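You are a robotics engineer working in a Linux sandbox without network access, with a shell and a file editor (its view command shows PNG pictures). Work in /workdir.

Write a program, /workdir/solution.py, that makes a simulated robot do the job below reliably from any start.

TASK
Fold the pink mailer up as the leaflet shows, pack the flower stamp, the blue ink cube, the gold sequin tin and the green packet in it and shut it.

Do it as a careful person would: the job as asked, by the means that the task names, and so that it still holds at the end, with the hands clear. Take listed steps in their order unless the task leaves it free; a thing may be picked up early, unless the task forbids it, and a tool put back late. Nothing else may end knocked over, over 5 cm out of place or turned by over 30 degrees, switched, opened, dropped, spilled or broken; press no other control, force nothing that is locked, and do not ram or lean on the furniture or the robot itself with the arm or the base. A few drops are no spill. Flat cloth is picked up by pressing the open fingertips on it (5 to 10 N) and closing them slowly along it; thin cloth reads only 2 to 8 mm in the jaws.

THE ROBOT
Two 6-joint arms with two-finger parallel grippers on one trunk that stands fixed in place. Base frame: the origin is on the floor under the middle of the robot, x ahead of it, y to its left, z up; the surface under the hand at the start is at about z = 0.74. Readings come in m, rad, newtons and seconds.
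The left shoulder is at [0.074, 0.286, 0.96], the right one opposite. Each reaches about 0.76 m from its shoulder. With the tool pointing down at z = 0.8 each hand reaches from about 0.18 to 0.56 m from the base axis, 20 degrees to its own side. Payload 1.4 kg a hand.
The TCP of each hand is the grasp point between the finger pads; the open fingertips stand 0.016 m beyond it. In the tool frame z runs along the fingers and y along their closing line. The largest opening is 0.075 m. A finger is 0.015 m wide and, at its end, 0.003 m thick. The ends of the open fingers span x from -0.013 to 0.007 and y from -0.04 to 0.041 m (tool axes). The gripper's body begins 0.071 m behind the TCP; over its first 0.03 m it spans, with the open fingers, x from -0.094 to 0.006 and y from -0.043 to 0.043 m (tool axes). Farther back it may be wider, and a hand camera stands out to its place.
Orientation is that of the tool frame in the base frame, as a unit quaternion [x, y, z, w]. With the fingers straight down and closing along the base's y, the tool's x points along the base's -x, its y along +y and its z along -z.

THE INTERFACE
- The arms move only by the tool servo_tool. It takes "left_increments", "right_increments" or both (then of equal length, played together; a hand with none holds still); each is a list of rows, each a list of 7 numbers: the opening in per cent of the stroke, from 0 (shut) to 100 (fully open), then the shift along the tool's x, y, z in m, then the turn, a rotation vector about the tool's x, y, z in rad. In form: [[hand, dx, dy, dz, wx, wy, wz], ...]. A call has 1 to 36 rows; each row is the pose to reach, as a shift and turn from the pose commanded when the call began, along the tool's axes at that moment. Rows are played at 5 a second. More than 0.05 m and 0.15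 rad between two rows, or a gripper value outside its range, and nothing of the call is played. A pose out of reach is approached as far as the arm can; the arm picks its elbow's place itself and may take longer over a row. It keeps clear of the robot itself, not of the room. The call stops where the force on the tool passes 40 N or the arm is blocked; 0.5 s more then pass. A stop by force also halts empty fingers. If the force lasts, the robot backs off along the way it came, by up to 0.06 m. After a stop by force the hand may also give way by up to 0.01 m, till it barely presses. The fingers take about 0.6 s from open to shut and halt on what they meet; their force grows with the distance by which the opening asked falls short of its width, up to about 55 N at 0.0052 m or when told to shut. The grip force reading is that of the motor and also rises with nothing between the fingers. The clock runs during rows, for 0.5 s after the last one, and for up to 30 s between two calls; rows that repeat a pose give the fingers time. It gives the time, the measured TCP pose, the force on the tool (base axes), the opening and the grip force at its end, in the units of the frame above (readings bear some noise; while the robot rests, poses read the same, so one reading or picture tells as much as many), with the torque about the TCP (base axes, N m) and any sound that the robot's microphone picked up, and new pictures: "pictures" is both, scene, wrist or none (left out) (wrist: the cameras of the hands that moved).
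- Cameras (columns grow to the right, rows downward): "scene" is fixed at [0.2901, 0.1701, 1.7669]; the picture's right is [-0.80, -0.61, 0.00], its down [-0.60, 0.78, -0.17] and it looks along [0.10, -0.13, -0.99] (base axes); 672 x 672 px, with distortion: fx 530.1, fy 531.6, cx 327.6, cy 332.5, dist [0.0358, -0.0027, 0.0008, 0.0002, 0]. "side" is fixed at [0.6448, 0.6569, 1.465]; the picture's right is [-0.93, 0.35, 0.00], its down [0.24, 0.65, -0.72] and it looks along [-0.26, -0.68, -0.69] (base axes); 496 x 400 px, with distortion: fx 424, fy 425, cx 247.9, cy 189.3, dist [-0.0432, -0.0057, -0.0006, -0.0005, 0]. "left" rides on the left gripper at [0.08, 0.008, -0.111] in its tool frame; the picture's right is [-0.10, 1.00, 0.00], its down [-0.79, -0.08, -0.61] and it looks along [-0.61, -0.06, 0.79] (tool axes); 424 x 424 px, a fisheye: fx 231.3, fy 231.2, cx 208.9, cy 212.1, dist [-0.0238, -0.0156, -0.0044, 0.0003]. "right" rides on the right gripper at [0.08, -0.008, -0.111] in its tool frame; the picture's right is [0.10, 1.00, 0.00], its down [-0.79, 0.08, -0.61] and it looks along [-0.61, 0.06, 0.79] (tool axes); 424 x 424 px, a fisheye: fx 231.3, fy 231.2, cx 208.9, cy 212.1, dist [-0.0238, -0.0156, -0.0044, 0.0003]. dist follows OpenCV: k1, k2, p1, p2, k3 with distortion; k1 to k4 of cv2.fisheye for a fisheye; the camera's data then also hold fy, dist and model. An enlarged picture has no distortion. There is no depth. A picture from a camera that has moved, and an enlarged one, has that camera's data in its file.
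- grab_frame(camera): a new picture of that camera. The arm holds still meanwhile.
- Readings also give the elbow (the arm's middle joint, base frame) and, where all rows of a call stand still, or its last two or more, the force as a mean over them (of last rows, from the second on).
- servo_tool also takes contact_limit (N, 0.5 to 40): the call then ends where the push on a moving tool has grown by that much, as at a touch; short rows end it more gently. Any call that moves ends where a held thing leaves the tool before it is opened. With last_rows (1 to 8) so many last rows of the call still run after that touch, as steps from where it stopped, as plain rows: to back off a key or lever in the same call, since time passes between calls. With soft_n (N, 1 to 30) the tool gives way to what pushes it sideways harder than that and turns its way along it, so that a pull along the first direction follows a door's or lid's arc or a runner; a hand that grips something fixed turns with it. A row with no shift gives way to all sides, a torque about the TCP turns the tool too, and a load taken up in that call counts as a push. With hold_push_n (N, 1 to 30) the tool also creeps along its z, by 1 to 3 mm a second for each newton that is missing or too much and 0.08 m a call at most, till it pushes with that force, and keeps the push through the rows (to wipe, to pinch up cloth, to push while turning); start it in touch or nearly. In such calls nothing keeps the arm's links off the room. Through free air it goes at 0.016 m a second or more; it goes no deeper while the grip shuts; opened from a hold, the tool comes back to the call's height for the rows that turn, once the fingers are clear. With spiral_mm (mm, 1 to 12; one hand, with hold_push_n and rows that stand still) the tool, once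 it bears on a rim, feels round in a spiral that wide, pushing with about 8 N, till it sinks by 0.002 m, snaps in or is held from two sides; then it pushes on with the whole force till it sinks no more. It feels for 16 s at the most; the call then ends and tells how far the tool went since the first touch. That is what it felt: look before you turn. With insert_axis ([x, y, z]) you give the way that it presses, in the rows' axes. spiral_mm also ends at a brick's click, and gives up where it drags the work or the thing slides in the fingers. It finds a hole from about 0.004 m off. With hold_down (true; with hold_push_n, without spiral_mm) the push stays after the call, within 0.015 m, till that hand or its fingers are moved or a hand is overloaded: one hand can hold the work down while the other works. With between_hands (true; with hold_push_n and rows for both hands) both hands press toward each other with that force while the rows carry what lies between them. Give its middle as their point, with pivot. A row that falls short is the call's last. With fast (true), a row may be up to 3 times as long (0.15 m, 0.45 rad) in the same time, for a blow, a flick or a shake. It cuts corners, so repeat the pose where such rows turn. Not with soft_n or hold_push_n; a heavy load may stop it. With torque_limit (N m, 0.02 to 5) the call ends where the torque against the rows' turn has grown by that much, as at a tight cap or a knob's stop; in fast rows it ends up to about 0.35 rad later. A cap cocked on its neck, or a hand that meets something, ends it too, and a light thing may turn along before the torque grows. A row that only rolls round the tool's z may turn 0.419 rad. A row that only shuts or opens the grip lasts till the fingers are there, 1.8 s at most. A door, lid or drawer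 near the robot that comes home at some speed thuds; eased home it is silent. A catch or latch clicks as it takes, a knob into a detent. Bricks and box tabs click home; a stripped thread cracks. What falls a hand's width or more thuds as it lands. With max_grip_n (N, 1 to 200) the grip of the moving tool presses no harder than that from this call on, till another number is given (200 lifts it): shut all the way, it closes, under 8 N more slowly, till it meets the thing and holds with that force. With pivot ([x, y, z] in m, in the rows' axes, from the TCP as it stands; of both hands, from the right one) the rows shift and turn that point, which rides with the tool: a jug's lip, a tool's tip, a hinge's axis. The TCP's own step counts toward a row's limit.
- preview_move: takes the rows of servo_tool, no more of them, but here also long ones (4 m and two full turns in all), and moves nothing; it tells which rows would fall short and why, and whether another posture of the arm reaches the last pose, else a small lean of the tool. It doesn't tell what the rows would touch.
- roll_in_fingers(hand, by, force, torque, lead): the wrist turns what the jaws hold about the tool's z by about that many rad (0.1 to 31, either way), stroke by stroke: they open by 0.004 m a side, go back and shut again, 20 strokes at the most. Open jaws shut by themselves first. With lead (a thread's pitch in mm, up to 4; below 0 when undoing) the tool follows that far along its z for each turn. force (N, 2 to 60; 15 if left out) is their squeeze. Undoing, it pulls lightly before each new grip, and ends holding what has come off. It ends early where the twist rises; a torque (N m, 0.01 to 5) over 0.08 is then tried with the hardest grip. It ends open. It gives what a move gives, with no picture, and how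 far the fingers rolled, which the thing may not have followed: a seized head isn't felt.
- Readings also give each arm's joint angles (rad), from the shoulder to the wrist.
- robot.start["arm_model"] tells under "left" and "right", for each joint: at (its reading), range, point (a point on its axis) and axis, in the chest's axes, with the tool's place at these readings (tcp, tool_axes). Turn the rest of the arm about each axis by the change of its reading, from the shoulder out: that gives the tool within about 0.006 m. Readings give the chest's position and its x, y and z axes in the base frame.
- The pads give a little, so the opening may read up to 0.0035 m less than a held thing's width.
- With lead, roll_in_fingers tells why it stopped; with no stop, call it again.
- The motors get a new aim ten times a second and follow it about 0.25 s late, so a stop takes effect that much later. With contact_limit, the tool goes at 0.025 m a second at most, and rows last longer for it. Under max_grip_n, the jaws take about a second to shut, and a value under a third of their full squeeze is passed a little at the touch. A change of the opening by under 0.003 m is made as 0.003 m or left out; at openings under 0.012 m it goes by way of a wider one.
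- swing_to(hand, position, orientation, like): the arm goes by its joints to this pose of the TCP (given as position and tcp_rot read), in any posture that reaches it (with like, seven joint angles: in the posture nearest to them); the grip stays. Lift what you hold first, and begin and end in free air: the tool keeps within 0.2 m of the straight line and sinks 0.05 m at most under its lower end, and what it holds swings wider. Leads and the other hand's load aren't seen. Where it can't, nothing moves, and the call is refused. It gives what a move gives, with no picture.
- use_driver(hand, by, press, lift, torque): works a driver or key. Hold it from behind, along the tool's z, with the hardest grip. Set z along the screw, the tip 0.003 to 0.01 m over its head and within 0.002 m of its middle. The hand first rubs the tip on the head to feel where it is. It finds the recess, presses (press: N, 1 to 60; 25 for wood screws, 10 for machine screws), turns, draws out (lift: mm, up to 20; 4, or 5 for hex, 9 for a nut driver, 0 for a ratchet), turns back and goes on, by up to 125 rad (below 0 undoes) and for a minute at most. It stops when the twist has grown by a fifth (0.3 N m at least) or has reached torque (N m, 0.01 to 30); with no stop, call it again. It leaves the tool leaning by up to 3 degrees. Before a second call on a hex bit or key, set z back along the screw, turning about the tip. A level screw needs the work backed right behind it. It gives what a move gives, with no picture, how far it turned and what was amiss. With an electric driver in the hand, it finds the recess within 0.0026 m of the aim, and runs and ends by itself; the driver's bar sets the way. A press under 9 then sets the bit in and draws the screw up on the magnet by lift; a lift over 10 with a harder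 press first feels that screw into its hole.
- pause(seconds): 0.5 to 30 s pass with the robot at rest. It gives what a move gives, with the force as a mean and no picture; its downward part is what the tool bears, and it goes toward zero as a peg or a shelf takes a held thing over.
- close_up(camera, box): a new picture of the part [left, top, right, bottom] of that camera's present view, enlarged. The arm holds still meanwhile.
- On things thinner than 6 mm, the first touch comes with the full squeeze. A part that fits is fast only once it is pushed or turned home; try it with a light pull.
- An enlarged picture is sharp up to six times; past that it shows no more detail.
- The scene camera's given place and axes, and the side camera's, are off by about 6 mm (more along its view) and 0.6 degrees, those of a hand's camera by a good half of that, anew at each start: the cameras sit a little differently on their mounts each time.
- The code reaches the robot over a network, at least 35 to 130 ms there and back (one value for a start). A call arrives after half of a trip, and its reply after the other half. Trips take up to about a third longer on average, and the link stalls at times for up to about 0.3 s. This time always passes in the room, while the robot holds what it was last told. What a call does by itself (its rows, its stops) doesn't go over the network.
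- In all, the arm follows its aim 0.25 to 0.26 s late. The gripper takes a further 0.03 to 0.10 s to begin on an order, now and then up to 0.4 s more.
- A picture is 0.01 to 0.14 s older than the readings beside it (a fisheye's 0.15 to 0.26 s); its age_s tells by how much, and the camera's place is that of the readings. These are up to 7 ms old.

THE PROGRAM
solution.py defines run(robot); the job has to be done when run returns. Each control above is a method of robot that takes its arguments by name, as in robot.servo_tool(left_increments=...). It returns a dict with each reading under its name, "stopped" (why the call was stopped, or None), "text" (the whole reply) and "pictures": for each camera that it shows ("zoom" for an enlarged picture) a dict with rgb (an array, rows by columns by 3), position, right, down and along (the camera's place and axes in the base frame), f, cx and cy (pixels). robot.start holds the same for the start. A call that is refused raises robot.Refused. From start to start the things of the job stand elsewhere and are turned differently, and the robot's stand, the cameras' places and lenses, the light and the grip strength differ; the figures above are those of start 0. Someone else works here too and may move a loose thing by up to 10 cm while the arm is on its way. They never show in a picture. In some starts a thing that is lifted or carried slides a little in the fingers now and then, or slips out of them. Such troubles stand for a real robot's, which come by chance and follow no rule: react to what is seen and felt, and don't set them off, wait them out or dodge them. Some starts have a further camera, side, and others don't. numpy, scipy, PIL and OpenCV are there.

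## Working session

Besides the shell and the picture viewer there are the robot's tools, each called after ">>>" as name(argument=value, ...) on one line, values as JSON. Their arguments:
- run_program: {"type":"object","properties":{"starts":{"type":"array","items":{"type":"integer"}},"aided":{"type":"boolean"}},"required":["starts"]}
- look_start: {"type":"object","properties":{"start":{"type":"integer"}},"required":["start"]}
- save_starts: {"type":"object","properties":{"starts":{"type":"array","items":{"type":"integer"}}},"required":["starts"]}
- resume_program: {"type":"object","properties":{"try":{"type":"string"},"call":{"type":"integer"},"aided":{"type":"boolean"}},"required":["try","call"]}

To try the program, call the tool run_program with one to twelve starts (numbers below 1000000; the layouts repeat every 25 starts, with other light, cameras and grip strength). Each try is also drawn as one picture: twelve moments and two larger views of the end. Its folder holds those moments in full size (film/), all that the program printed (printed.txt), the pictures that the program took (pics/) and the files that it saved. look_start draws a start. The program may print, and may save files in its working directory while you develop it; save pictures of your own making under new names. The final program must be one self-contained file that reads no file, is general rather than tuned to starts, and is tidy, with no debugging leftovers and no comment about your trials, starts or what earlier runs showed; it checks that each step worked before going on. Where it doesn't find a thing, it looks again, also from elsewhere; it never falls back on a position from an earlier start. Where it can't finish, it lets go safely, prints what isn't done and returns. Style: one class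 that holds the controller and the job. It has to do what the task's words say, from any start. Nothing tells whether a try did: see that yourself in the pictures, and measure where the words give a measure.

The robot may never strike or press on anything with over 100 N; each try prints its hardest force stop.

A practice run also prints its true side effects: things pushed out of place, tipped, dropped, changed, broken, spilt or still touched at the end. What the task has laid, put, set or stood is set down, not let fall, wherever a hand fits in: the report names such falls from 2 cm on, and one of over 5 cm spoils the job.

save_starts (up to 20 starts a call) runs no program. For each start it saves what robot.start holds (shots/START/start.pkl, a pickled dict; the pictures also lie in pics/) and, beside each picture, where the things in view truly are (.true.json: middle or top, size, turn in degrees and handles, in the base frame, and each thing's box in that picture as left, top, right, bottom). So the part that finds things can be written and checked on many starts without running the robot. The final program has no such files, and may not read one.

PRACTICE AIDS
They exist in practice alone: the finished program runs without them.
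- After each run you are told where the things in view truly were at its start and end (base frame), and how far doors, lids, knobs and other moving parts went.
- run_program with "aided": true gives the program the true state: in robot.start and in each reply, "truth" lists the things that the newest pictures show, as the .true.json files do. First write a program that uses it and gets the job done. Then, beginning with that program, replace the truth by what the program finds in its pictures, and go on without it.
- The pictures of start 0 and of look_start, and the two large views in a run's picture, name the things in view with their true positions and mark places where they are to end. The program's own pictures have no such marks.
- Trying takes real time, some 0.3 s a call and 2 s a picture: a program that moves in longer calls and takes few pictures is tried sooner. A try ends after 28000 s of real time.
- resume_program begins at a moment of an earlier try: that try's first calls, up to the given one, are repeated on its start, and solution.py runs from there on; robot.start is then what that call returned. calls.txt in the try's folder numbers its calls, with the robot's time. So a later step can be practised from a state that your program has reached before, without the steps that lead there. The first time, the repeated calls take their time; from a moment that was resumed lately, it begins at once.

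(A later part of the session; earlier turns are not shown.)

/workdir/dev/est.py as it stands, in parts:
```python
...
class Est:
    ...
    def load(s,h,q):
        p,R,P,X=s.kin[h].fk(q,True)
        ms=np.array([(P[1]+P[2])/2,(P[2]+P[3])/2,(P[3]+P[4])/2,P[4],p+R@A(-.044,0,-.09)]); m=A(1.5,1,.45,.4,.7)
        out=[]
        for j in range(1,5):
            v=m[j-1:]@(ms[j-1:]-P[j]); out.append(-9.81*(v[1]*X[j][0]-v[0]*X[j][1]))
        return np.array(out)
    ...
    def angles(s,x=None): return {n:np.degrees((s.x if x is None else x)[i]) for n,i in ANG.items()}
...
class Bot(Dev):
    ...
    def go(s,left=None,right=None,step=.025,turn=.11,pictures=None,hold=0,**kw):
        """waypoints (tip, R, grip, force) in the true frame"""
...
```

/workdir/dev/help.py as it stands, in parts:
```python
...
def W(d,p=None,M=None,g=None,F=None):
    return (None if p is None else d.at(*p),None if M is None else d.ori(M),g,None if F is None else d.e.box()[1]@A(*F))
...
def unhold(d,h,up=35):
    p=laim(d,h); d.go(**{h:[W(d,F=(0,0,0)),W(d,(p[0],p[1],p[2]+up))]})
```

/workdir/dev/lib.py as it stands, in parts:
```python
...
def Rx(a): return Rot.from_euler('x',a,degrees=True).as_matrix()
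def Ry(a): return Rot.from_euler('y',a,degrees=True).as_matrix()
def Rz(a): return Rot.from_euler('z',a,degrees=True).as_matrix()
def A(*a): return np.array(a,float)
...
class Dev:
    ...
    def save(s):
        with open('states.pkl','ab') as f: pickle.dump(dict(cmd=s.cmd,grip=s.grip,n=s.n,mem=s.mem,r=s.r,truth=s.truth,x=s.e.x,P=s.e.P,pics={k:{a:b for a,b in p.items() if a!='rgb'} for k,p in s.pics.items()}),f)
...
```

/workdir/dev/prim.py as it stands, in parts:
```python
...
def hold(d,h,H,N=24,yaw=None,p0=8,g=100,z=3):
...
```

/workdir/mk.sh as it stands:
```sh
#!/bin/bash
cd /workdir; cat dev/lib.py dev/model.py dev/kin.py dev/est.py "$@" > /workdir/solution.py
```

```bash
cd /workdir; cat dev/help.py dev/prim.py
```

```text
SG={'left':1,'right':-1}
def loc(d,h): c,B=d.e.box(); return (d.tip(h)[0]-c)@B*1000
def laim(d,h): c,B=d.e.box(); return (d.aim(h)[0]-c)@B*1000
def both(d,*pts,M=None,g=None,hands=SG,**kw):
    w={}
    for h in hands:
        s=SG[h]; S=np.diag([1,s,1]); w[h]=[(d.at(p[0],s*p[1],p[2]),None if M is None else d.ori(S@M@S),g) for p in pts]
    return d.go(**w,**kw)
def touch(d,pts,z=4,need=2.5):
    z={h:z for h in pts}; todo=list(pts)
    for k in range(8):
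        d.go(**{h:[(d.at(*pts[h],z[h]),)] for h in todo},hold=1)
        todo=[h for h in todo if loc(d,h)[2]-z[h]<need]
        if not todo: break
        for h in todo: z[h]-=2
    for h in pts:
        R=d.tip(h)[1]; d.off[h]=d.off[h]+A(0,0,loc(d,h)[2]/1000/-R[2,2])
    print('off',d.off)
def look(d,cams=('left','right','scene'),radii=(14,10,6,4,3,3),sh=.003):
    if sh: d.e.shifted(sh,sh*300)
    info=d.e.observe([d.pic(c) for c in cams],radii); c,B=d.e.box(); print('   look',info,np.round(c,4),round(np.degrees(np.arctan2(B[1,0],B[0,0])),2))
def W(d,p=None,M=None,g=None,F=None):
    return (None if p is None else d.at(*p),None if M is None else d.ori(M),g,None if F is None else d.e.box()[1]@A(*F))
def one(d,h,*pts,M=None,g=None,F=None,**kw):
    return d.go(**{h:[W(d,p,M,g,F) for p in pts]},**kw)
def two(d,L,R,ML=None,MR=None,g=None,**kw):
    return d.go(**{h:[W(d,p,M,g) for p in pts] for h,pts,M in(('left',L,ML),('right',R,MR))},**kw)
def azim(d,h,p):
    v=(d.at(*p)-d.e.kin[h].pt[0])@d.e.box()[1]; return np.degrees(np.arctan2(v[1],v[0]))
def reach(d,h,pts,M,margin=.015):
    K=d.e.kin[h]; q=d.q[h]
    for p in pts:
        R=d.ori(M); P=d.at(*p)-R@d.off[h]; u=(P-K.pt[0])*A(1,1,0); q,e=d.e.command(h,P+margin*u/np.linalg.norm(u),R,q)
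        if e>.001: return False
    return True
def first(d,h,pts,Ms):
    for k,M in enumerate(Ms):
        if reach(d,h,pts,M): print('   posture',h,k); return M
    raise RuntimeError('no posture '+h)
def hold(d,h,H,N=20,p0=8,g=100,M=None,z=3):
    d.off[h]=A(.006,0,.016)
    if M is None: M=first(d,h,[(*H,0),(*H,40)],[Rz(azim(d,h,(*H,0)))@Ry(-p) for p in range(p0,50,4)])
    d.go(**{h:[W(d,(*H,z+30),M,g),W(d,(*H,z+8))]})
    d.go(**{h:[W(d,(*H,z-1)),W(d,F=(0,0,-N))]},step=.005)
def unhold(d,h,up=35):
    p=laim(d,h); d.go(**{h:[W(d,F=(0,0,0)),W(d,(p[0],p[1],p[2]+up))]})
UP=A(0,0,1)
def nrm(v): return v/np.linalg.norm(v)
def polar(H,u,a,r,back=0):
    a=np.radians(a); e=u*np.cos(a)+UP*np.sin(a); n=u*np.sin(a)-UP*np.cos(a)
    return H+e*r+n*back,e
def padoff(d,h,M,u,g):
    R=M@DOWN; sy=np.sign(R[:,1]@u); x=.006 if R[2,0]<-.05 else (-.0049 if R[2,0]>.05 else .0005)
    d.off[h]=A(x,sy*.0375*g/100,.016)
def strut(d,h,H,u,L,M,N,top,O,g=55,lead=3,dz=3.5):
    padoff(d,h,M,u,g); E=H+u*L
    one(d,h,E+u*5+UP*30,M=M,g=g); one(d,h,E+u*5+UP*8)
    one(d,h,E+u*3.5-UP*dz,step=.005,hold=1); one(d,h,E-UP*dz,F=-u*N,hold=1)
    w=[]
    for a in range(5,top+1,5):
        p,e=polar(H,u,a,L,1.5); w.append(W(d,p+UP*lead,F=-e*N))
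    d.go(**{h:w},step=.003,pictures='wrist'); d.angles(O)
    p,e=polar(H,u,top-15,L+12)
    d.go(**{h:[W(d,p,F=(0,0,0)),W(d,p+u*20)]},step=.015,pictures='wrist',hold=1); d.angles(O)
def scoop(d,h,H,u,L,M,a0,top,O,g=55,N=4,dip=12,r1=None,wait=0,back=True):
    padoff(d,h,M,u,g); E,_=polar(H,u,a0,L,1.5); R=M@DOWN; slope=-(R[:,2]@u)/-R[2,2]
    z=max(4,E[2]-dip); T=E+(z-E[2])*(UP+u*slope); v=T-H; r0=np.linalg.norm(v); b0=np.degrees(np.arctan2(v[2],v@u)); r1=r1 or L-16
    one(d,h,T+u*22+UP*25,T+u*16,M=M,g=g); one(d,h,T,step=.006)
    w=[]
    for a in np.linspace(b0,top,int((top-b0)/8)+2):
        t=np.clip((a-b0)/(70-b0),0,1); p,e=polar(H,u,a,r0+(r1-r0)*t,1.5*t+3*np.clip((a-90)/60,0,1)); w.append(W(d,p,F=-e*N*(1-t)))
    d.go(**{h:w},step=.008,pictures='wrist',hold=1); d.angles(O)
    if wait: d.call('pause',seconds=wait)
    if back:
        rest=.55*(top-12)
        d.go(**{h:[W(d,polar(H,u,a,r1,4)[0]) for a in np.linspace(top,rest-10,8)]+[W(d,polar(H,u,rest-10,L+15,14)[0]+UP*10)]},step=.015,pictures='wrist',hold=1); d.angles(O)
X,Y=A(1,0,0),A(0,1,0)
def fix(d):
    c,B=d.box(); d.e.x[BOX:BOX+2]=c[:2]; d.e.x[BOX+5]=np.arctan2(B[1,0],B[0,0])
def see(d,cams=('scene',),**k):
    t=d.tang(); d.e.bent(3,**t); look(d,cams,**k)
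def hold(d,h,H,N=24,yaw=None,p0=8,g=100,z=3):
    d.off[h]=A(.006,0,.016)
    if yaw is None: yaw=azim(d,h,(*H,0))
    M=first(d,h,[(*H,0),(*H,40)],[Rz(yaw)@Ry(-p) for p in range(p0,50,4)])
    d.go(**{h:[W(d,(*H,z+30),M,g),W(d,(*H,z+8))]})
    F=N*.35; d.go(**{h:[W(d,(*H,z)),W(d,F=(0,0,-F))]},step=.005)
    for k in range(4):
        f=d.F(h)[2]
        if f>N-4: break
        F+=min(8,(N-f)*.55); d.go(**{h:[W(d,F=(0,0,-F))]})
OTHER={'left':'right','right':'left'}
def strut(d,h,H,u,L,M,N,top,O,g=55,lead=3,dz=2.5):
    padoff(d,h,M,u,g); E=H+u*L; o=OTHER[h]; F0=d.force[o]@d.e.box()[1]
    one(d,h,E+u*5+UP*30,M=M,g=g); one(d,h,E+u*5+UP*8)
    one(d,h,E+u*4-UP*dz,step=.005,hold=1)
    ts=(.25,.5,.75,1)
    d.go(**{h:[W(d,E+u*4*(1-t)-UP*dz,F=-u*N*t) for t in ts],o:[W(d,F=F0+u*N*.5*t) for t in ts]},hold=1,pictures='wrist'); d.angles(O)
    w=[]
    for a in range(5,top+1,5):
        p,e=polar(H,u,a,L,1.5); w.append(W(d,p+UP*lead,F=-e*N))
    d.go(**{h:w[:4]},step=.003,pictures='wrist'); d.angles(O)
    d.go(**{h:w[4:]},step=.004,pictures='wrist'); d.angles(O)
    p,e=polar(H,u,top-15,L+12)
    d.go(**{h:[W(d,p,F=(0,0,0)),W(d,p+u*20)],o:[W(d,F=F0)]},step=.015,pictures='wrist',hold=1); d.angles(O)
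def strut(d,h,H,u,L,M,N,top,O,g=55,lead=3,dz=2.5,down=6,step=.004):
    padoff(d,h,M,u,g); E=H+u*L; o=OTHER[h]; F0=d.force[o]@d.e.box()[1]
    one(d,h,E+u*5+UP*30,M=M,g=g); one(d,h,E+u*5+UP*8)
    one(d,h,E+u*4-UP*dz,step=.005,hold=1)
    ts=(.25,.5,.75,1)
    d.go(**{h:[W(d,E+u*4*(1-t)-UP*dz,F=-u*N*t-UP*down*t) for t in ts],o:[W(d,F=F0+u*N*.4*t) for t in ts]},hold=1,pictures='wrist'); d.angles(O)
    w=[]
    for a in range(5,top+1,5):
        p,e=polar(H,u,a,L,1.5); w.append(W(d,p+UP*lead,F=-e*N-UP*down*max(0,1-a/10)))
    d.go(**{h:w[:2]},step=step,pictures='wrist'); d.angles(O)
    d.go(**{h:w[2:5]},step=step,pictures='wrist'); d.angles(O)
    d.go(**{h:w[5:]},step=step,pictures='wrist'); d.angles(O)
    p,e=polar(H,u,top-15,L+12)
    d.go(**{h:[W(d,p,F=(0,0,0)),W(d,p+u*20)],o:[W(d,F=F0)]},step=.015,pictures='wrist',hold=1); d.angles(O)
def over(d,h,H,u,a0,top,r0,r1,Mf,O,y=None,wait=2,back=3):
    """closed fingers push a flap from a0 to top"""
    def w(a,b=back):
        t=np.clip((a-a0)/(top-a0),0,1); return W(d,polar(H,u,a,r0+(r1-r0)*t,b)[0],Mf(t),0)
    d.go(**{h:[w(a) for a in np.linspace(a0,top,14)]},step=.012,pictures='both',hold=1); d.angles(O)
    if wait: d.call('pause',seconds=wait)
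    return w
def mir(h,M): S=np.diag([1,SG[h],1]); return S@M@S
def mp(h,p): return A(p[0],SG[h]*p[1],p[2])
def front_ear(d,h,O,gap=9,wait=2):
    M=mir(h,Rx(-28)@Rz(-90)); d.off[h]=A(0,0,.016); z=36
    def w(a,g=75,r=40): a=np.radians(a); return W(d,mp(h,(-61.5+r*np.sin(a)-g/2,94.8+r*np.cos(a),z)),M,g/.75)
    d.go(**{h:[W(d,mp(h,(-115,190,100)),M,60),w(-35,45,48)]}); 
    d.go(**{h:[w(a,g) for a,g in((-15,45),(0,45),(20,45),(40,50),(60,55),(80,60),(100,60),(120,55),(140,45))]},step=.012,pictures='wrist'); d.angles(O)
    d.go(**{h:[W(d,mp(h,(-63.5+g/2,58,z)),M,g/.75) for g in(28,20,14,gap)]},hold=2,pictures='wrist'); d.angles(O)
    d.call('pause',seconds=wait)
    d.go(**{h:[W(d,mp(h,(-63.5+20,58,z)),M,60),W(d,mp(h,(-43,90,z+60)))]},pictures='both'); d.angles(O)
def back_ear(d,h,O,top=150,lean=38,r=42,wait=2):
    d.off[h]=A(0,0,.010)
    def w(a,g,r=r,z=40): return W(d,mp(h,A(61.5,94.8,z)+Rz(a)@A(0,r,0)),mir(h,Rz(a-90)@Ry(-lean)),g)
    d.go(**{h:[w(0,60,r+60,110)]}); d.go(**{h:[w(0,60)]},pictures='wrist'); d.go(**{h:[w(0,7)]},hold=3); d.angles(O)
    for lo,hi in((0,90),(90,top)):
        d.go(**{h:[w(a,7) for a in np.linspace(lo,hi,9)[1:]]},pictures='both' if hi==top else 'wrist',turn=.13); d.angles(O)
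    d.call('pause',seconds=wait)
    d.go(**{h:[w(a,7) for a in np.linspace(top,85,6)[1:]]+[w(85,25),w(85,25),w(80,25,r+40,95)]},pictures='both',turn=.13); d.angles(O)
def ear(d,h,end,O,top=150,r=42,z=38,wait=2,a0=0):
    """end +1 back, -1 front"""
    d.off[h]=A(0,0,.010); wall=d.tang()['back' if end>0 else 'front']
    def w(a,g,r=r,z=z,lean=90):
        p=A(end*(61.5+z/np.tan(np.radians(lean))),94.8,z)+Rz(end*a)@A(0,r,0); b=max(a,a0)
        return W(d,mp(h,p),mir(h,Rz(b-90)@Ry(-38) if end>0 else Rz(90-b)@Ry(-18)),g)
    d.go(**{h:[w(0,60,r+60,110) if end>0 else w(0,60,r+10,110,80)]}); d.go(**{h:[w(0,60,lean=wall)]},pictures='wrist')
    d.go(**{h:[w(0,30,lean=wall),w(a0,7,lean=(90+wall)/2)]},hold=2); d.angles(O)
    for lo,hi in((a0,90),(90,top)):
        d.go(**{h:[w(a,7) for a in np.linspace(lo,hi,9)[1:]]},pictures='wrist',turn=.13); d.angles(O)
    d.call('pause',seconds=wait)
    d.go(**{h:[w(top-8,25),w(top-15,25)]+[w(a,25) for a in np.linspace(top-15,85,5)[1:]]+[w(85,35,r+(35 if end>0 else -10),100)]},pictures='both',turn=.13); d.angles(O)
def ear(d,h,end,O,top=145,r=44,z=36,wait=2,a0=0):
    """end +1 back, -1 front"""
    d.off[h]=A(0,0,.010); wall=d.tang()['back' if end>0 else 'front']
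    def w(a,g,r=r,z=z,lean=82):
        p=A(end*(61.5+z/np.tan(np.radians(lean))),94.8,z)+Rz(end*a)@A(0,r,0); b=max(a,a0)
        return W(d,mp(h,p),mir(h,Rz(b-90)@Ry(-np.interp(a,(80,135),(38,22))) if end>0 else Rz(90-b)@Ry(-18)),g)
    d.go(**{h:[w(0,60,r+60,110) if end>0 else w(0,60,r+10,110)]}); d.go(**{h:[w(0,60,lean=wall)]},pictures='wrist')
    d.go(**{h:[w(0,30,lean=wall),w(a0,9)]},hold=2); d.angles(O)
    for lo,hi in((a0,90),(90,top)):
        d.go(**{h:[w(a,9) for a in np.linspace(lo,hi,9)[1:]]},pictures='wrist',turn=.13); d.angles(O)
    d.call('pause',seconds=wait)
    d.go(**{h:[w(top-8,25),w(top-15,25)]+[w(a,25) for a in np.linspace(top-15,85,5)[1:]]+[w(85,35,r+(25 if end>0 else -10),95)]},pictures='both',turn=.13); d.angles(O)
def ear(d,h,end,O,top=145,r=44,z=26,wait=2,a0=0):
    """end +1 back, -1 front"""
    d.off[h]=A(0,0,.016); wall=d.tang()['back' if end>0 else 'front']
    def w(a,gap,r=r,z=z,lean=82):
        p=A(end*(61.5+z/np.tan(np.radians(lean))),94.8,z)+Rz(end*a)@A(0,r,0); b=max(a,a0)
        if end>0:
            t=np.clip((a-80)/25,0,1); gap=max(gap,7+23*t); p=p+t*A(-5+6*np.clip((a-105)/40,0,1),2-gap/2,0)
        return W(d,mp(h,p),mir(h,Rz(min(b,90)-90)@Ry(-38) if end>0 else Rz(90-b)@Ry(-18)),gap/.75)
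    d.go(**{h:[w(0,45,r+60,110) if end>0 else w(0,45,r+10,110)]}); d.go(**{h:[w(0,45,lean=wall)]},pictures='wrist')
    d.go(**{h:[w(0,22,lean=wall),w(a0,7)]},hold=2); d.angles(O)
    for lo,hi in((a0,90),(90,top)):
        d.go(**{h:[w(a,7) for a in np.linspace(lo,hi,9)[1:]]},pictures='wrist',turn=.13); d.angles(O)
    d.call('pause',seconds=wait)
    d.go(**{h:[w(top-8,19),w(top-15,19)]+[w(a,19) for a in np.linspace(top-15,80,5)[1:]]+[w(80,25,r+(35 if end>0 else 0),95)]},pictures='both',turn=.13); d.angles(O)
def grab_front(d,h,O,y=50,z=32,pitch=35,wall=None):
    d.off[h]=A(0,0,.016); wall=wall or d.tang()['front']; M=mir(h,Rz(-90)@Ry(-pitch))
    def w(lean,gap,y=y,z=z): return W(d,mp(h,(-61.5-z/np.tan(np.radians(lean)),y,z)),M,gap/.75)
    d.go(**{h:[w(80,45,y+25,105),w(wall-4,45,y+10,70),w(wall,45)]})
    d.go(**{h:[w(wall,20),w(88,8),w(88,0)]},hold=3,max_grip_n=30); d.angles(O)
    def tilt(a,F=0):
        T=Rx(-a); p=A(0,98.2,0)+T@(A(-62.6,y,z)-A(0,98.2,0))
        return W(d,mp(h,p),mir(h,T)@M,None,(0,0,-F))
    return tilt
def chain(d,h,O,tilt,x=-8,pitch=24,r=44):
    o=OTHER[h]; d.off[h]=A(0,0,.016)
    def w(y,z,lean,gap=0,pitch=pitch):
        M=Rx(-lean)@Ry(-pitch); return W(d,mp(h,A(x,y,z)+M@Y*gap/2),mir(h,M),gap/.75)
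    d.go(**{h:[w(250,70,42,0,10),w(250,12,42,0,10)],o:[tilt(7)]},pictures='both'); d.angles(O)
    d.go(**{h:[w(214,9,42,0,10)]},step=.01,pictures='wrist'); d.go(**{o:[tilt(0),tilt(0,8)]},turn=.04,pictures='wrist'); d.angles(O)
    def up(a): t=a/90; p,_=polar(A(0,98.2,1.5),Y,a,116-2*t,4*t); return w(p[1],p[2],42,0,10+(pitch-10)*min(1,1.5*t))
    d.go(**{h:[up(a) for a in np.linspace(4,50,6)[1:]]},step=.012,pictures='wrist'); d.angles(O)
    d.go(**{h:[up(a) for a in np.linspace(50,90,6)[1:]]},step=.012,pictures='both'); d.angles(O)
    def roll(a):
        t=np.radians(min(90,a*.65)); c=A(0,98.2-6.8*np.sin(t),64.6+6.8*np.cos(t))
        p,_=polar(c,Y,90+a,r,np.interp(a,(0,90,180),(4,2.5,1.5))); lean=np.interp(a,(0,70,110,160),(42,20,15,0))
        gap=np.interp(a,(10,70),(0,70)) if a<95 else (np.interp(a,(95,130,170),(114,102,99.7))-p[1])/np.cos(np.radians(lean))
        return w(p[1],p[2],lean,gap)
    for lo,hi in((0,50),(50,90),(90,130),(130,165)):
        d.go(**{h:[roll(a) for a in np.linspace(lo,hi,6)[1:]]},step=.008,pictures='wrist'); d.angles(O)
    d.go(**{h:[w(94.8-g/2,24,0,g) for g in(16,13,10,7)]},hold=3,pictures='both'); d.angles(O); print(d.r[h+'_grasp_force'])
    d.go(**{h:[w(94.8-15,24,0,30),w(94.8-15,24,0,30),w(94.8-15,100,0,30)]},pictures='both'); d.angles(O)
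```

View /workdir/start0/pics/000_scene.png

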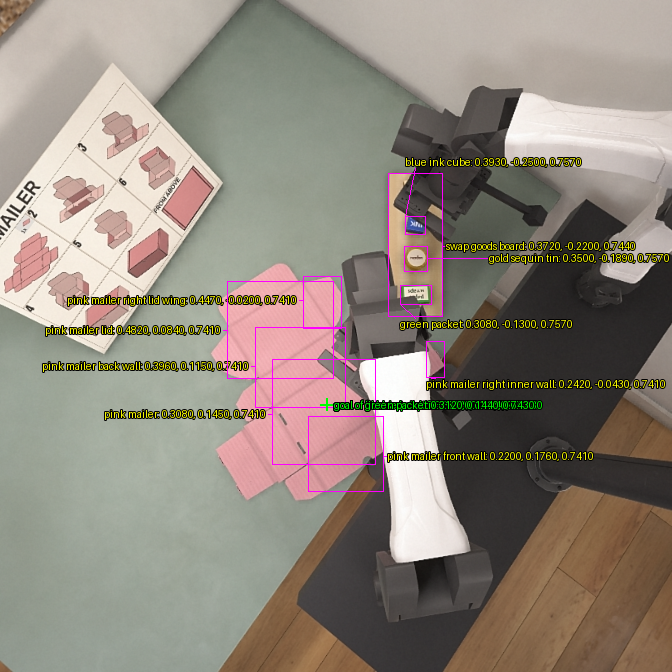

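```bash
cd /workdir; for e in e10 e18 e24 e25 e27 e28 e29 e31; do echo "--- $e"; cat dev/$e.py; done; cat dev/dry.py; cat dev/util.py; cat last.sh; cat mo.py
```

```text
--- e10
def drag(d,x,y,hd,pts={'left':(0,110),'right':(0,-110)},depth=4,**kw):
    c0,B0=d.e.box(); h0=np.degrees(np.arctan2(B0[1,0],B0[0,0]))
    M={'left':Rx(-5),'right':Rx(20)@Ry(-12)}
    def pose(h,t,z):
        c=c0+(A(x,y,c0[2])-c0)*t; B=Rz(h0+(hd-h0)*t); return (c+B@A(*pts[h],z)/1000,B@M[h]@DOWN,0)
    d.go(**{h:[pose(h,0,40),pose(h,0,10)] for h in pts})
    d.go(**{h:[pose(h,0,3-depth)] for h in pts},step=.005,hold=1)
    d.go(**{h:[pose(h,t,3-depth) for t in np.linspace(0,1,12)[1:]] for h in pts},step=.012,hold=2,pictures='scene',**kw); d.angles()
    d.go(**{h:[pose(h,1,50)] for h in pts},pictures='scene'); d.angles()
    c,B=d.box(); d.e.x[BOX:BOX+2]=c[:2]; d.e.x[BOX+5]=np.arctan2(B[1,0],B[0,0])
def run(robot):
    d=Bot(robot,('017_start12',6))
    drag(d,.40,.12,20)
    drag(d,.38,.10,0,depth=2)
    drag(d,.39,.12,0,depth=0,hold_push_n=3)
    print(d.last['text'])
    d.save()
--- e18
def run(robot):
    d=Bot(robot,('022_start12',18)); O='front back lid wingL'; h='left'
    X,Y=A(1,0,0),A(0,1,0)
    one(d,h,(-100,60,70),M=Rz(-90),g=55)
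    hold(d,'right',(150,-50))
    H=A(-61.5,35,1.5)
    strut(d,h,H,-X,62.8,Ry(-9)@Rz(-90),11,60,O)
    scoop(d,h,H,-X,62.8,Ry(-15)@Rz(-90),d.tang()['front'],105,O,N=6)
    H=A(192,87.4,1.5)
    ML=first(d,h,[(192,144,-3),(192,90,60)],[Rx(-9)@Ry(-p) for p in range(0,50,4)])
    one(d,h,(-80,60,110),(150,150,90),M=Rz(-45))
    strut(d,h,H,Y,53.1,ML,9,60,O)
    ML=first(d,h,[(192,144,-3),(192,90,60),(192,50,10)],[Rx(-28)@Ry(-p) for p in range(0,50,4)])
    scoop(d,h,H,Y,53.1,ML,d.tang()['wingL'],175,O,wait=3)
    d.save()
--- e24
def run(robot):
    d=Bot(robot,('033_start12',45)); O='front back lid wingL outerL outerR'
    d.go(left=[W(d,(190,110,110),Ry(-14),45)])
    d.off['right']=A(.006,0,.016); h='right'; H=(-95,-15); M=Rx(25)@Rz(90)
    d.go(right=[W(d,(*H,40),M,50),W(d,(*H,11))]); d.go(right=[W(d,(*H,3)),W(d,F=(0,0,-12))],step=.005)
    h='left'; d.off[h]=A(0,0,.008)
    one(d,h,(192,81,80),(192,83,30)); one(d,h,(192,85,30),g=0,hold=8,max_grip_n=8); d.angles(O); print(d.r['left_grasp_force'])
    def at(a,b): return W(d,A(-61.5,85,1.5)+Ry(-a)@(A(123,0,0)+Ry(-b)@A(130.5,0,28.5)),Ry(-14-(a+b)*.45))
    def leg(p,q,**k):
        d.go(left=[at(*(A(*p)+(A(*q)-A(*p))*t)) for t in np.linspace(0,1,7)[1:]],step=.02,**k); d.angles(O)
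    leg((0,0),(30,15),pictures='wrist'); leg((30,15),(68,15),pictures='both'); d.call('pause',seconds=2)
    leg((68,15),(25,40),pictures='wrist'); leg((25,40),(3,65),pictures='wrist'); leg((3,65),(3,98),pictures='both'); d.call('pause',seconds=2)
    leg((3,98),(3,50)); 
    unhold(d,'right'); d.go(left=[W(d,g=60)],hold=2,pictures='both',max_grip_n=200); d.angles(O)
    d.save()
--- e25
def run(robot):
    d=Bot(robot,('040_start12',53)); O='front back lid wingL outerL outerR'; h='left'
    def at(a,b,e=0): return W(d,A(-61.5,85,1.5)+Ry(-a)@(A(123,0,0)+Ry(-b)@A(130.5+e,0,28.5)),Ry(-14-(a+b)*.45))
    d.go(left=[at(a,8) for a in(60,50,40,30)],step=.03); unhold(d,'right',50)
    d.go(left=[at(a,8) for a in(20,10,0)],right=[W(d,(-40,-60,70),Rz(25)@Ry(-28),100)],step=.02); d.angles(O)
    hold(d,'right',(-22,-45),yaw=25,p0=28); d.angles(O)
    d.go(left=[at(0,b,2) for b in range(10,96,10)]+[at(0,95,2)],step=.02,pictures='wrist'); d.angles(O)
    d.call('pause',seconds=2)
    d.go(left=[at(0,b) for b in(80,65,52)],step=.02); d.go(left=[W(d,g=50)],hold=2,max_grip_n=200); d.angles(O)
    p=laim(d,h); unhold(d,'right',50)
    d.go(left=[W(d,p+A(-35,0,45)),W(d,(90,190,150),Rx(-30)@Ry(-10),0)],right=[W(d,(-10,-185,70),Rz(60)@Ry(-28))],pictures='both'); d.angles(O)
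    see(d,('left','right','scene'))
    hold(d,'right',(0,-190),yaw=80,p0=24)
    d.off[h]=A(0,0,.016); H=A(61.5,66,1.5); a0=d.tang()['back']-22
    Mf=lambda t:Rx(-50+28*np.clip((t-.5)*2,0,1))@Ry(-5)
    P=polar(H,X,a0,100)[0]
    one(d,h,P+A(0,70,10),M=Mf(0)); one(d,h,P,step=.012,pictures='wrist'); d.angles(O)
    def w(a): return W(d,polar(H,X,a,np.interp(a,(120,160),(100,56)),3)[0],Mf((a-a0)/(165-a0)))
    for lo,hi in((a0,60),(60,90),(90,130),(130,165)):
        d.go(left=[w(a) for a in np.linspace(lo,hi,5)[1:]],step=.015,pictures='both' if hi==165 else 'wrist'); d.angles(O)
    d.call('pause',seconds=2)
    d.go(left=[w(a) for a in np.linspace(165,70,10)[1:]],step=.02); one(d,h,(100,170,110),pictures='both'); d.angles(O)
    d.save()
--- e27
def run(robot):
    d=Bot(robot,('041_start12',63)); O='front back lid wingL wingR fearL bearL'; h='left'
    p=laim(d,h); unhold(d,'right',50)
    d.go(left=[W(d,p+A(-35,0,45)),W(d,(-60,100,130),Rx(-25)@Ry(-18)@Rz(-90),55)],right=[W(d,(20,-65,60),Rz(90)@Ry(-35),60)],pictures='both')
    see(d,('left','right','scene'))
    hold(d,'right',(32,-60),yaw=90,p0=35,N=27,g=60)
    scoop(d,h,A(-61.5,65,1.5),-X,62.8,Rx(-25)@Ry(-18)@Rz(-90),d.tang()['front'],138,O,N=2,wait=3,r1=52)
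    unhold(d,'right',90)
    d.go(left=[W(d,(-60,190,130)),W(d,(90,190,150),Rx(-30)@Ry(-10),0)],right=[W(d,(0,-205,60),Rz(90)@Ry(-30),100)],pictures='both'); d.angles(O)
    see(d,('left','right','scene'))
    hold(d,'right',(0,-212),yaw=90,p0=30,N=27)
    d.off[h]=A(0,0,.016); a0=d.tang()['back']-18
    Mf=lambda a:Rx(np.interp(a,(90,140),(-50,-25)))@Ry(-5)
    def w(a): return W(d,polar(A(61.5,np.interp(a,(60,95),(66,50)),1.5),X,a,np.interp(a,(50,110,140),(120,100,85)),3)[0],Mf(a))
    P=polar(A(61.5,66,1.5),X,a0,120)[0]
    one(d,h,P+A(0,70,10),M=Mf(0)); one(d,h,P,step=.012)
    for lo,hi in((a0,90),(90,140)):
        d.go(left=[w(a) for a in np.linspace(lo,hi,7)[1:]],step=.015,pictures='wrist'); d.angles(O)
    d.call('pause',seconds=3)
    d.go(left=[w(a) for a in np.linspace(140,70,8)[1:]],step=.02); one(d,h,(100,220,120),pictures='both'); d.angles(O)
    see(d,('left','right','scene'))
    back_ear(d,h,O)
    front_ear(d,h,O)
    d.save()
--- e28
def run(robot):
    d=Bot(robot,('043_start12',86)); O='front back lid wingL wingR fearL bearL fearR bearR'; h='left'
    d.truth['pink mailer front wall']['now']=66.1
    ear(d,h,1,O); ear(d,h,-1,O)
    unhold(d,'right',90)
    d.go(left=[W(d,(-20,150,120)),W(d,(0,205,60),Rz(-90)@Ry(-30),100)],right=[W(d,(20,-210,110))],pictures='both'); d.angles(O)
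    see(d,('left','right','scene'))
    hold(d,'left',(0,212),yaw=-90,p0=30,N=27)
    h='right'
    ear(d,h,1,O); ear(d,h,-1,O,a0=25)
    d.save()
--- e29
def run(robot):
    d=Bot(robot,('044_start12',119)); O='front back lid fearR bearR outerR topR innerR outerL'
    d.cmd['left']=d.pose('left'); d.q['left']=qof(d.r,'left'); d.force['left']=np.zeros(3)
    d.go(left=[W(d,(0,212,90))],right=[W(d,(-20,-180,120),Rx(30)@Ry(-10),0)],pictures='both')
    see(d,('left','right','scene'))
    tilt=grab_front(d,'left',O,wall=66)
    chain(d,'right',O,tilt)
    d.save()
--- e31
def run(robot):
    d=Bot(robot,('046_start12',122)); O='front back lid fearR bearR outerR topR innerR outerL'; h='right'
    M=mir('left',Rz(-90)@Ry(-35))
    def tilt(a,F=0,h='left',y=50,z=32):
        T=Rx(-a); p=A(0,98.2,0)+T@(A(-62.6,y,z)-A(0,98.2,0))
        return W(d,mp(h,p),mir(h,T)@M,None,(0,0,-F))
    d.off[h]=A(0,0,.016)
    one(d,h,(60,-190,130),(135,-165,120),(130,-75,115),M=Rx(50)@Ry(-5))
    one(d,h,(45,-75,115),step=.015,pictures='wrist'); d.angles(O)
    one(d,h,(100,-75,115),(100,-175,115),(-8,-230,110),step=.015,pictures='both'); d.angles(O)
    chain(d,'right',O,tilt)
    d.save()
"""dry run: IK only"""
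import sys,io,os
os.chdir('/tmp')
src=open('/workdir/solution.py').read(); exec(src)
class Fake:
    start={}
    def __getattr__(s,n): return lambda **k: dict(stopped=None,text='',pictures={'zoom':None})
def _move(s,left=None,right=None,**k):
    for h,w in(('left',left),('right',right)):
        if w:
            p,R,g=w[-1]; s.cmd[h]=(p,R); s.r[h+'_position']=p; s.r[h+'_tcp_rot']=Rot.from_matrix(R).as_quat(); s.r[h+'_joint angles']=np.insert(s.q[h],2,0)
    s.n+=1; s.last=dict(stopped=None,text=''); return s.last
_init=Dev.__init__
def init(s,robot,state=None):
    with open(f'/workdir/runs/{state[0]}/states.pkl','rb') as f: robot.start=pickle.load(f)['r']
    _init(s,robot,state)
Dev.__init__=init; Dev.move=_move; Dev.save=lambda s:None; Dev.angles=lambda *a,**k:None; Dev.zoom=lambda *a,**k:None
import collections
Dev.tang=lambda s:collections.defaultdict(lambda:40.)
see=lambda *a,**k:None
look=lambda *a,**k:None
Bot.tell=lambda s,h: print(s.n,h,np.round(laim(s,h)),np.round(s.q[h],2)) if len(sys.argv)>1 else None
run(Fake()); print('dry ok')
exec(open('/workdir/dev/lib.py').read()); exec(open('/workdir/dev/model.py').read())
from PIL import Image
import glob
def load(f):
    p=json.load(open(f[:-4]+'.json')); p={k:(np.array(v) if isinstance(v,list) else v) for k,v in p.items()}
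    p['rgb']=np.array(Image.open(f).convert('RGB')); return p
def show(ims,cols,f='/workdir/v/a.png'):
    h=max(i.shape[0] for i in ims); w=max(i.shape[1] for i in ims); W=np.zeros((h*((len(ims)-1)//cols+1),w*cols,3),np.uint8)
    for k,i in enumerate(ims): W[k//cols*h:k//cols*h+i.shape[0],k%cols*w:k%cols*w+i.shape[1]]=i
    Image.fromarray(W).save(f)
exec(open('/workdir/dev/kin.py').read())
exec(open('/workdir/dev/est.py').read())
#!/bin/bash
cd /workdir; R=$(ls -d runs/* | tail -1); echo $R; n=${1:-30}; head -$n $R/printed.txt | cut -c1-130
Z=$(ls $R/pics/*zoom*.png 2>/dev/null | tail -${2:-6}); [ -n "$Z" ] && python3 mo.py 3 420 $Z
#!/usr/bin/env python3
import sys,os
from PIL import Image, ImageDraw
cols=int(sys.argv[1]); w=int(sys.argv[2]); fs=sys.argv[3:]
ims=[Image.open(f).convert('RGB') for f in fs]
ims=[i.resize((w,int(w*i.size[1]/i.size[0])),Image.LANCZOS) for i in ims]
rows=[ims[i:i+cols] for i in range(0,len(ims),cols)]
H=[max(i.size[1] for i in r) for r in rows]
W=Image.new('RGB',(cols*w,sum(H)))
for k,(f,i) in enumerate(zip(fs,ims)):
    d=ImageDraw.Draw(i); d.rectangle([0,0,90,12],fill=(0,0,0)); d.text((2,0),os.path.basename(f)[:-4],fill=(255,255,0))
    W.paste(i,(k%cols*w,sum(H[:k//cols])))
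W.save('/workdir/v/a.png')
```

```bash
cd /workdir; cat > dev/e32.py <<'EOF'
def run(robot):
    d=Bot(robot,('032_start12',38)); O='front back lid wingL outerL outerR'; h='left'
    d.angles(O); P0=12
    M=Rx(-50)@Ry(-P0); n=Rx(-50)@Y; d.off[h]=A(.006,0,.016)
    def w(y,z,gap): return W(d,A(202,y,z)-n*gap/2,M,gap/.75)
    d.go(left=[w(160,40,28),w(152,5,28)],pictures='wrist'); d.angles(O)
    d.go(left=[w(120,5,28)],step=.01,pictures='wrist'); d.angles(O)
    G=A(202,87.4,1.5)+Rx(38)@A(0,28,0)
    d.go(left=[W(d,G,M,12),W(d,G,M,0)],hold=6,step=.008,max_grip_n=20,pictures='wrist'); d.angles(O); print(d.r['left_grasp_force'])
    unhold(d,'right',50)
    H=(-95,-15); MR=Rx(25)@Rz(90)
    d.go(right=[W(d,(*H,40),MR,50),W(d,(*H,11))]); d.go(right=[W(d,(*H,3)),W(d,F=(0,0,-12))],step=.005)
    def at(a,b,e=0): return W(d,A(-61.5,0,1.5)+Ry(-a)@(A(123,0,0)+Ry(-b)@(G-A(61.5-e,0,1.5))),Ry(-a-b)@M)
    def leg(p,q,**k):
        d.go(left=[at(*(A(*p)+(A(*q)-A(*p))*t)) for t in np.linspace(0,1,7)[1:]],step=.02,**k); d.angles(O)
    leg((0,0),(30,5),pictures='wrist'); leg((30,5),(70,5),pictures='both')
    d.go(left=[at(a,8) for a in(60,50,40,30)],step=.03); unhold(d,'right',50)
    d.go(left=[at(a,8) for a in(20,10,0)],right=[W(d,(-40,-60,70),Rz(25)@Ry(-28),100)],step=.02,pictures='wrist'); d.angles(O)
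    hold(d,'right',(-22,-45),yaw=25,p0=28); d.angles(O)
    d.go(left=[at(0,b,2) for b in range(10,96,10)]+[at(0,95,2)],step=.02,pictures='both'); d.angles(O)
    d.go(left=[at(0,b) for b in(80,65,52)],step=.02,pictures='wrist'); d.angles(O)
    def flat(a,gap=0,out=0):
        T=Rx(a-38); H=A(0,87.4,1.5)
        return W(d,A(61.5,0,1.5)+Ry(-52)@(H+T@(G-H+out*Rx(38)@Y)-A(61.5,0,1.5)),Ry(-52)@T@M,gap/.75)
    d.go(left=[flat(a) for a in(30,20,10,5)],pictures='wrist',hold=1); d.angles(O)
    d.go(left=[flat(5,20),flat(5,25),flat(5,25,40)],max_grip_n=200,pictures='both'); d.angles(O)
    d.save()
EOF
./mk.sh dev/help.py dev/prim.py dev/e32.py; python3 dev/dry.py v
```

```text
39 left [202. 143.  16.] [-0.22  1.3   0.82  0.83  0.74  0.09]
40 left [202. 111.  16.] [-0.16  1.26  0.92  0.7   0.76  0.18]
41 left [202. 109.  19.] [-0.16  1.25  0.92  0.7   0.76  0.19]
45.6
42 right [150. -50.  52.] [ 0.65  1.17  0.77  0.57  1.55 -0.05]
43 right [-95. -15.  11.] [ 0.96  0.77  1.63  0.4   1.27 -0.71]
44 right [-95. -15.   3.] [ 0.96  0.79  1.64  0.37  1.27 -0.71]
45 left [150. 109. 158.] [-0.18  0.47  1.95 -0.16  0.71  0.2 ]
46 left [  0. 109. 257.] [-0.26 -0.27  2.87 -1.11  0.61  0.29]
47 left [145. 109. 163.] [-0.18  0.43  2.01 -0.24  0.71  0.2 ]
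48 right [-95. -15.  53.] [ 0.96  0.69  1.59  0.52  1.27 -0.71]
49 left [198. 109.  38.] [-0.16  1.07  1.21  0.45  0.75  0.19]
49 right [-40. -60.  70.] [0.88 0.61 1.68 0.39 1.71 0.26]
   posture right 0
50 right [-22. -45.  11.] [0.88 0.8  1.61 0.27 1.71 0.26]
51 right [-22. -45.   3.] [0.88 0.82 1.62 0.24 1.71 0.26]
52 right [-22. -45.   3.] [0.88 0.82 1.62 0.24 1.71 0.26]
53 right [-22. -45.   3.] [0.88 0.82 1.62 0.24 1.71 0.26]
54 right [-22. -45.   3.] [0.88 0.82 1.62 0.24 1.71 0.26]
55 right [-22. -45.   3.] [0.88 0.82 1.62 0.24 1.71 0.26]Traceback (most recent call last):
  File "/workdir/dev/dry.py", line 23, in <module>
    run(Fake()); print('dry ok')
    ~~~^^^^^^^^
  File "<string>", line 613, in run
  File "<string>", line 357, in go
RuntimeError: left unreachable [0.4781 0.2357 0.8813] 0.012690011731663755 [-0.2065  0.583   2.5677 -1.5058  0.6646  0.2698]
```

```bash
cd /workdir; sed -i 's/Ry(-a-b)@M)/Ry(-a-b)@M@Ry(.25*(a+b)))/; s/Ry(-52)@T@M,gap/Ry(-52)@T@M@Ry(13),gap/' dev/e32.py; ./mk.sh dev/help.py dev/prim.py dev/e32.py; python3 dev/dry.py v | tail -8
```

```text
50 right [-22. -45.  11.] [0.88 0.8  1.61 0.27 1.71 0.26]
51 right [-22. -45.   3.] [0.88 0.82 1.62 0.24 1.71 0.26]
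52 right [-22. -45.   3.] [0.88 0.82 1.62 0.24 1.71 0.26]
53 right [-22. -45.   3.] [0.88 0.82 1.62 0.24 1.71 0.26]
54 right [-22. -45.   3.] [0.88 0.82 1.62 0.24 1.71 0.26]
55 right [-22. -45.   3.] [0.88 0.82 1.62 0.24 1.71 0.26]
56 left [ 32. 109. 142.] [-0.17  0.24  2.84 -1.27  0.7  -0.23]
57 left [134. 109. 123.] [-0.17  0.49  2.04 -0.22  0.7  -0.06]Traceback (most recent call last):
  File "/workdir/dev/dry.py", line 23, in <module>
    run(Fake()); print('dry ok')
    ~~~^^^^^^^^
  File "<string>", line 618, in run
  File "<string>", line 357, in go
RuntimeError: left unreachable [0.5292 0.2469 0.8537] 0.05859335967712027 [-0.2516  1.3207  0.6948  1.5088  0.1629 -1.5093]
```

>>> resume_program(try="032_start12", call=38, aided=true)

```text
start 12: the program crashed; ended at 119 s after 16 calls; force stops 0; side effects: swap box is still touched; swap box left dust is still touched; picture: runs/049_start12/film.png
truly, at the start (base frame, m): pink mailer middle [0.445, 0.045, 0.741], turned -89.0 degrees; flower stamp middle [0.395, -0.292, 0.757], turned -95.0 degrees; pink mailer inside top [0.449, 0.045, 0.743], turned -89.0 degrees; blue ink cube middle [0.467, -0.305, 0.757], turned -109.0 degrees; gold sequin tin middle [0.54, -0.319, 0.757], turned -101.0 degrees; green packet middle [0.611, -0.332, 0.757], turned -97.0 degrees; pink mailer front wall middle [0.353, 0.043, 0.741], turned to 0.0 degrees (shut 90.0, open 0.0); pink mailer right front ear middle [0.357, -0.08, 0.741], turned to -0.0 degrees (shut 90.0, open 0.0); pink mailer left front ear middle [0.351, 0.165, 0.741], turned to -0.0 degrees (shut 90.0, open 0.0); pink mailer right outer wall middle [0.449, -0.085, 0.741], turned to 0.0 degrees (shut 90.0, open 0.0); pink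 mailer left outer wall middle [0.442, 0.175, 0.741], turned to 0.0 degrees (shut 90.0, open 0.0); swap goods board middle [0.503, -0.312, 0.744], turned -101.0 degrees; pink mailer right inner wall middle [0.45, -0.154, 0.741], turned to 0.0 degrees (shut 90.0, open 0.0); pink mailer right wall top middle [0.449, -0.12, 0.741], turned to 0.0 degrees (shut 90.0, open 0.0); pink mailer left wall top middle [0.441, 0.21, 0.741], turned to 0.0 degrees (shut 90.0, open 0.0); pink mailer left inner wall middle [0.441, 0.244, 0.741], turned to 0.0 degrees (shut 90.0, open 0.0)
truly, at the end (base frame, m): pink mailer middle [0.417, 0.101, 0.742], turned -76.0 degrees; flower stamp middle [0.395, -0.292, 0.757], turned -95.0 degrees; pink mailer inside top [0.421, 0.102, 0.743], turned -76.0 degrees; blue ink cube middle [0.467, -0.305, 0.757], turned -109.0 degrees; gold sequin tin middle [0.54, -0.319, 0.757], turned -101.0 degrees; green packet middle [0.611, -0.332, 0.757], turned -97.0 degrees; pink mailer left lid wing middle [0.515, 0.235, 0.848], turned to 35.2 degrees (shut 90.0, open 0.0); pink mailer front wall middle [0.332, 0.08, 0.758], turned to 32.4 degrees (shut 90.0, open 0.0); pink mailer right front ear middle [0.362, -0.038, 0.758], turned to 0.2 degrees (shut 90.0, open 0.0); pink mailer left back ear middle [0.466, 0.239, 0.765], turned to 0.2 degrees (shut 90.0, open 0.0); pink mailer right outer wall middle [0.448, -0.025, 0.742], turned to 1.0 degrees (shut 90.0, open 0.0); pink mailer back wall middle [0.496, 0.121, 0.766], turned to 50.9 degrees (shut 90.0, open 0.0); pink mailer lid middle [0.55, 0.134, 0.839], turned to 2.3 degrees (shut 90.0, open 0.0); pink mailer left front ear middle [0.303, 0.199, 0.758], turned to 0.0 degrees (shut 90.0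, open 0.0); pink mailer tuck flap middle [0.601, 0.147, 0.909], turned to 0.1 degrees (shut 90.0, open 0.0); pink mailer right wall top middle [0.457, -0.059, 0.743], turned to 0.1 degrees (shut 90.0, open 0.0)
truly, parts that move: pink mailer front wall turns from 90 (shut) to 0 (open) degrees: 0 at the start, 0 to 72.1 on the way, 32.4 at the end; pink mailer right front ear turns from 90 (shut) to 0 (open) degrees: -0 at the start, -0.1 to 0.2 on the way, 0.2 at the end; pink mailer left front ear turns from 90 (shut) to 0 (open) degrees: -0 at the start, -0.1 to -0 on the way, 0 at the end; pink mailer right outer wall turns from 90 (shut) to 0 (open) degrees: 0 at the start, -0.1 to 1.9 on the way, 1 at the end; pink mailer left outer wall turns from 90 (shut) to 0 (open) degrees: 0 at the start, -0.1 to 1.1 on the way, 1.1 at the end; pink mailer right inner wall turns from 90 (shut) to 0 (open) degrees: 0 at the start, 0 to 0.1 on the way, 0.1 at the end; pink mailer right wall top turns from 90 (shut) to 0 (open) degrees: 0 at the start, 0 to 0.1 on the way, 0.1 at the end; pink mailer left wall top turns from 90 (shut) to 0 (open) degrees: 0 at the start, 0 to 0.1 on the way, 0 at the end
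0
#44 t=96.3 r tip=[-96.6 -17.9   0.1] err=[-1.6 -2.9 -2.9] rot=0.3 F=[ 0.5 -0.5 21.1] gap=36.7
#45 t=99.3 l tip=[151.  111.4 150.6] err=[ 0.8  2.  -7.1] rot=0.9 F=[ 3.1 -0.6 -1. ] gap=2.5
   ang: front=29.3 back=4.7 lid=-1.3 outerL=-0.0* wingL=41.6 outerR=0.5 | [0.393, 0.121, 0.772] 5.0 30
#46 t=102.2 l tip=[ -0.4 114.8 247.3] err=[-0.7  5.3 -9.9] rot=2.9 F=[ 1.6  0.5 -4.3] gap=2.5
   ang: front=72.1 back=2.7 lid=-3.4 outerL=-0.0* wingL=43.9 outerR=0.7 | [0.358, 0.118, 0.8] 5.0 72
#47 t=104.5 l tip=[142.7 109.9 158.9] err=[-2.5  0.5 -4.2] rot=0.8 F=[-3.8 -0.3 -1.3] gap=2.5
#48 t=106.0 r tip=[-95.5 -15.   48. ] err=[-0.5  0.1 -5. ] rot=0.2 F=[-0.1 -1.8 -0.5] gap=37.0
#49 t=108.8 l tip=[195.3 108.7  37.2] err=[-2.9 -0.8 -1. ] rot=1.1 F=[-2.   0.   1.5] gap=2.5
#49 t=108.8 r tip=[-40.6 -59.3  68.8] err=[-0.6  0.7 -1.2] rot=0.3 F=[-0.7 -1.3  0.1] gap=75.0
   ang: front=32.4 back=3.9 lid=6.0 outerL=-0.0* wingL=37.9 outerR=0.3 | [0.42, 0.099, 0.742] 12.0 1
   posture right 0
#50 t=110.0 r tip=[-22.  -46.2  10. ] err=[-0.  -1.2 -1. ] rot=0.2 F=[-0.8 -1.3  1.7] gap=75.0
#51 t=111.6 r tip=[-24.3 -46.6   0.6] err=[-2.3 -1.6 -2.4] rot=0.5 F=[-0.  -1.4 16.9] gap=75.0
#52 t=112.4 r tip=[-25.6 -48.4  -1.4] err=[-3.6 -3.4 -4.4] rot=0.9 F=[-2.1 -3.8 23.9] gap=75.0
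   ang: front=32.4 back=5.5 lid=5.0 outerL=-0.0* wingL=38.1 outerR=0.3 | [0.42, 0.099, 0.742] 12.0 0
#53 t=116.6 l tip=[ 31.6 106.6 137.3] err=[-0.3 -2.9 -4.6] rot=0.5 F=[ 3.6 -3.4 -2.8] gap=2.5
   ang: front=32.4 back=89.6 lid=0.2 outerL=1.1 wingL=30.0 outerR=1.9 | [0.414, 0.102, 0.747] 16.0 5
#54 t=118.8 l tip=[127.3 111.5 113.1] err=[-7.1  2.  -9.7] rot=2.8 F=[-4.1  0.9 -2.5] gap=2.5
   ang: front=32.4 back=50.9 lid=2.3 outerL=1.1* wingL=35.2 outerR=1.0 | [0.417, 0.101, 0.742] 14.0 0
Traceback (most recent call last):
  File "solution.py", line 618, in run
    d.go(left=[flat(a) for a in(30,20,10,5)],pictures='wrist',hold=1); d.angles(O)
    ~~~~^^^^^^^^^^^^^^^^^^^^^^^^^^^^^^^^^^^^^^^^^^^^^^^^^^^^^^^^^^^^^
  File "solution.py", line 357, in go
    if e>.002: raise RuntimeError(f'{h} unreachable {p} {e} {q}')
               ^^^^^^^^^^^^^^^^^^^^^^^^^^^^^^^^^^^^^^^^^^^^^^^^^^
RuntimeError: left unreachable [0.5292 0.2469 0.8537] 0.05859335967712027 [-0.2516  1.3207  0.6948  1.5088  0.1629 -1.5093]
```

```bash
cd /workdir; grep -h STOPPED runs/*/printed.txt | sed 's/[0-9.]\+/N/g' | sort | uniq -c; grep -h STOPPED runs/04*/printed.txt | head; ls runs/049_start12; tail -3 runs/049_start12/calls.txt | cut -c1-400; python3 - <<'EOF'
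import pickle
with open('/workdir/runs/046_start12/states.pkl','rb') as f:
    while True:
        try: t=pickle.load(f)
        except EOFError: break
        if t['r']['stopped']: print(t['r']['text'][:1500]); break
print(t['r'].keys())
EOF
```

```text
      8 STOPPED stopped in row N (left hand): the arm was blocked (arm near the other arm); the commanded pose is now the measured one
      3 STOPPED stopped in row N (left hand): the force on the tool passed its limit at N N (the readings are from after the stop); the commanded pose is now the measured one
      1 STOPPED stopped in row N (left hand): the held thing left the tool; the commanded pose is now the measured one
      1 STOPPED stopped in row N (right hand): the arm was blocked (arm near the robot's body); the commanded pose is now the measured one
      1 STOPPED stopped in row N (right hand): the force on the tool passed its limit at N N (the readings are from after the stop); the commanded pose is now the measured one
      6 STOPPED stopped in row N (right hand): the held thing left the tool; the commanded pose is now the measured one
STOPPED stopped in row 5 (left hand): the force on the tool passed its limit at 41 N (the readings are from after the stop); the commanded pose is now the measured one
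STOPPED stopped in row 5 (left hand): the held thing left the tool; the commanded pose is now the measured one
STOPPED stopped in row 9 (right hand): the held thing left the tool; the commanded pose is now the measured one
STOPPED stopped in row 4 (right hand): the held thing left the tool; the commanded pose is now the measured one
STOPPED stopped in row 10 (right hand): the held thing left the tool; the commanded pose is now the measured one
STOPPED stopped in row 10 (right hand): the held thing left the tool; the commanded pose is now the measured one
STOPPED stopped in row 5 (right hand): the held thing left the tool; the commanded pose is now the measured one
STOPPED stopped in row 6 (right hand): the held thing left the tool; the commanded pose is now the measured one
calls.txt
film
film.png
pics
printed.txt
solution.py
states.pkl
52 112.4 s servo_tool
53 116.6 s servo_tool
54 118.8 s servo_tool
dict_keys(['stopped', 'text', 't', 'left_position', 'left_tcp_rot', 'left_contact_force', 'left_torque', 'left_finger_gap', 'left_grasp_force', 'left_joint angles', 'left_elbow', 'right_position', 'right_tcp_rot', 'right_contact_force', 'right_torque', 'right_finger_gap', 'right_grasp_force', 'right_joint angles', 'right_elbow', 'chest position', 'chest axes', 'truth', 'pictures', 'arm_model', "left joints allow a turn about the tool's z of", "right joints allow a turn about the tool's z of", '2.03 times; it has an f, cx and cy of its own', 'left_mean force', 'right_mean force', 'stopped in row 9 (right hand)', 'stopped in row 4 (right hand)'])
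```

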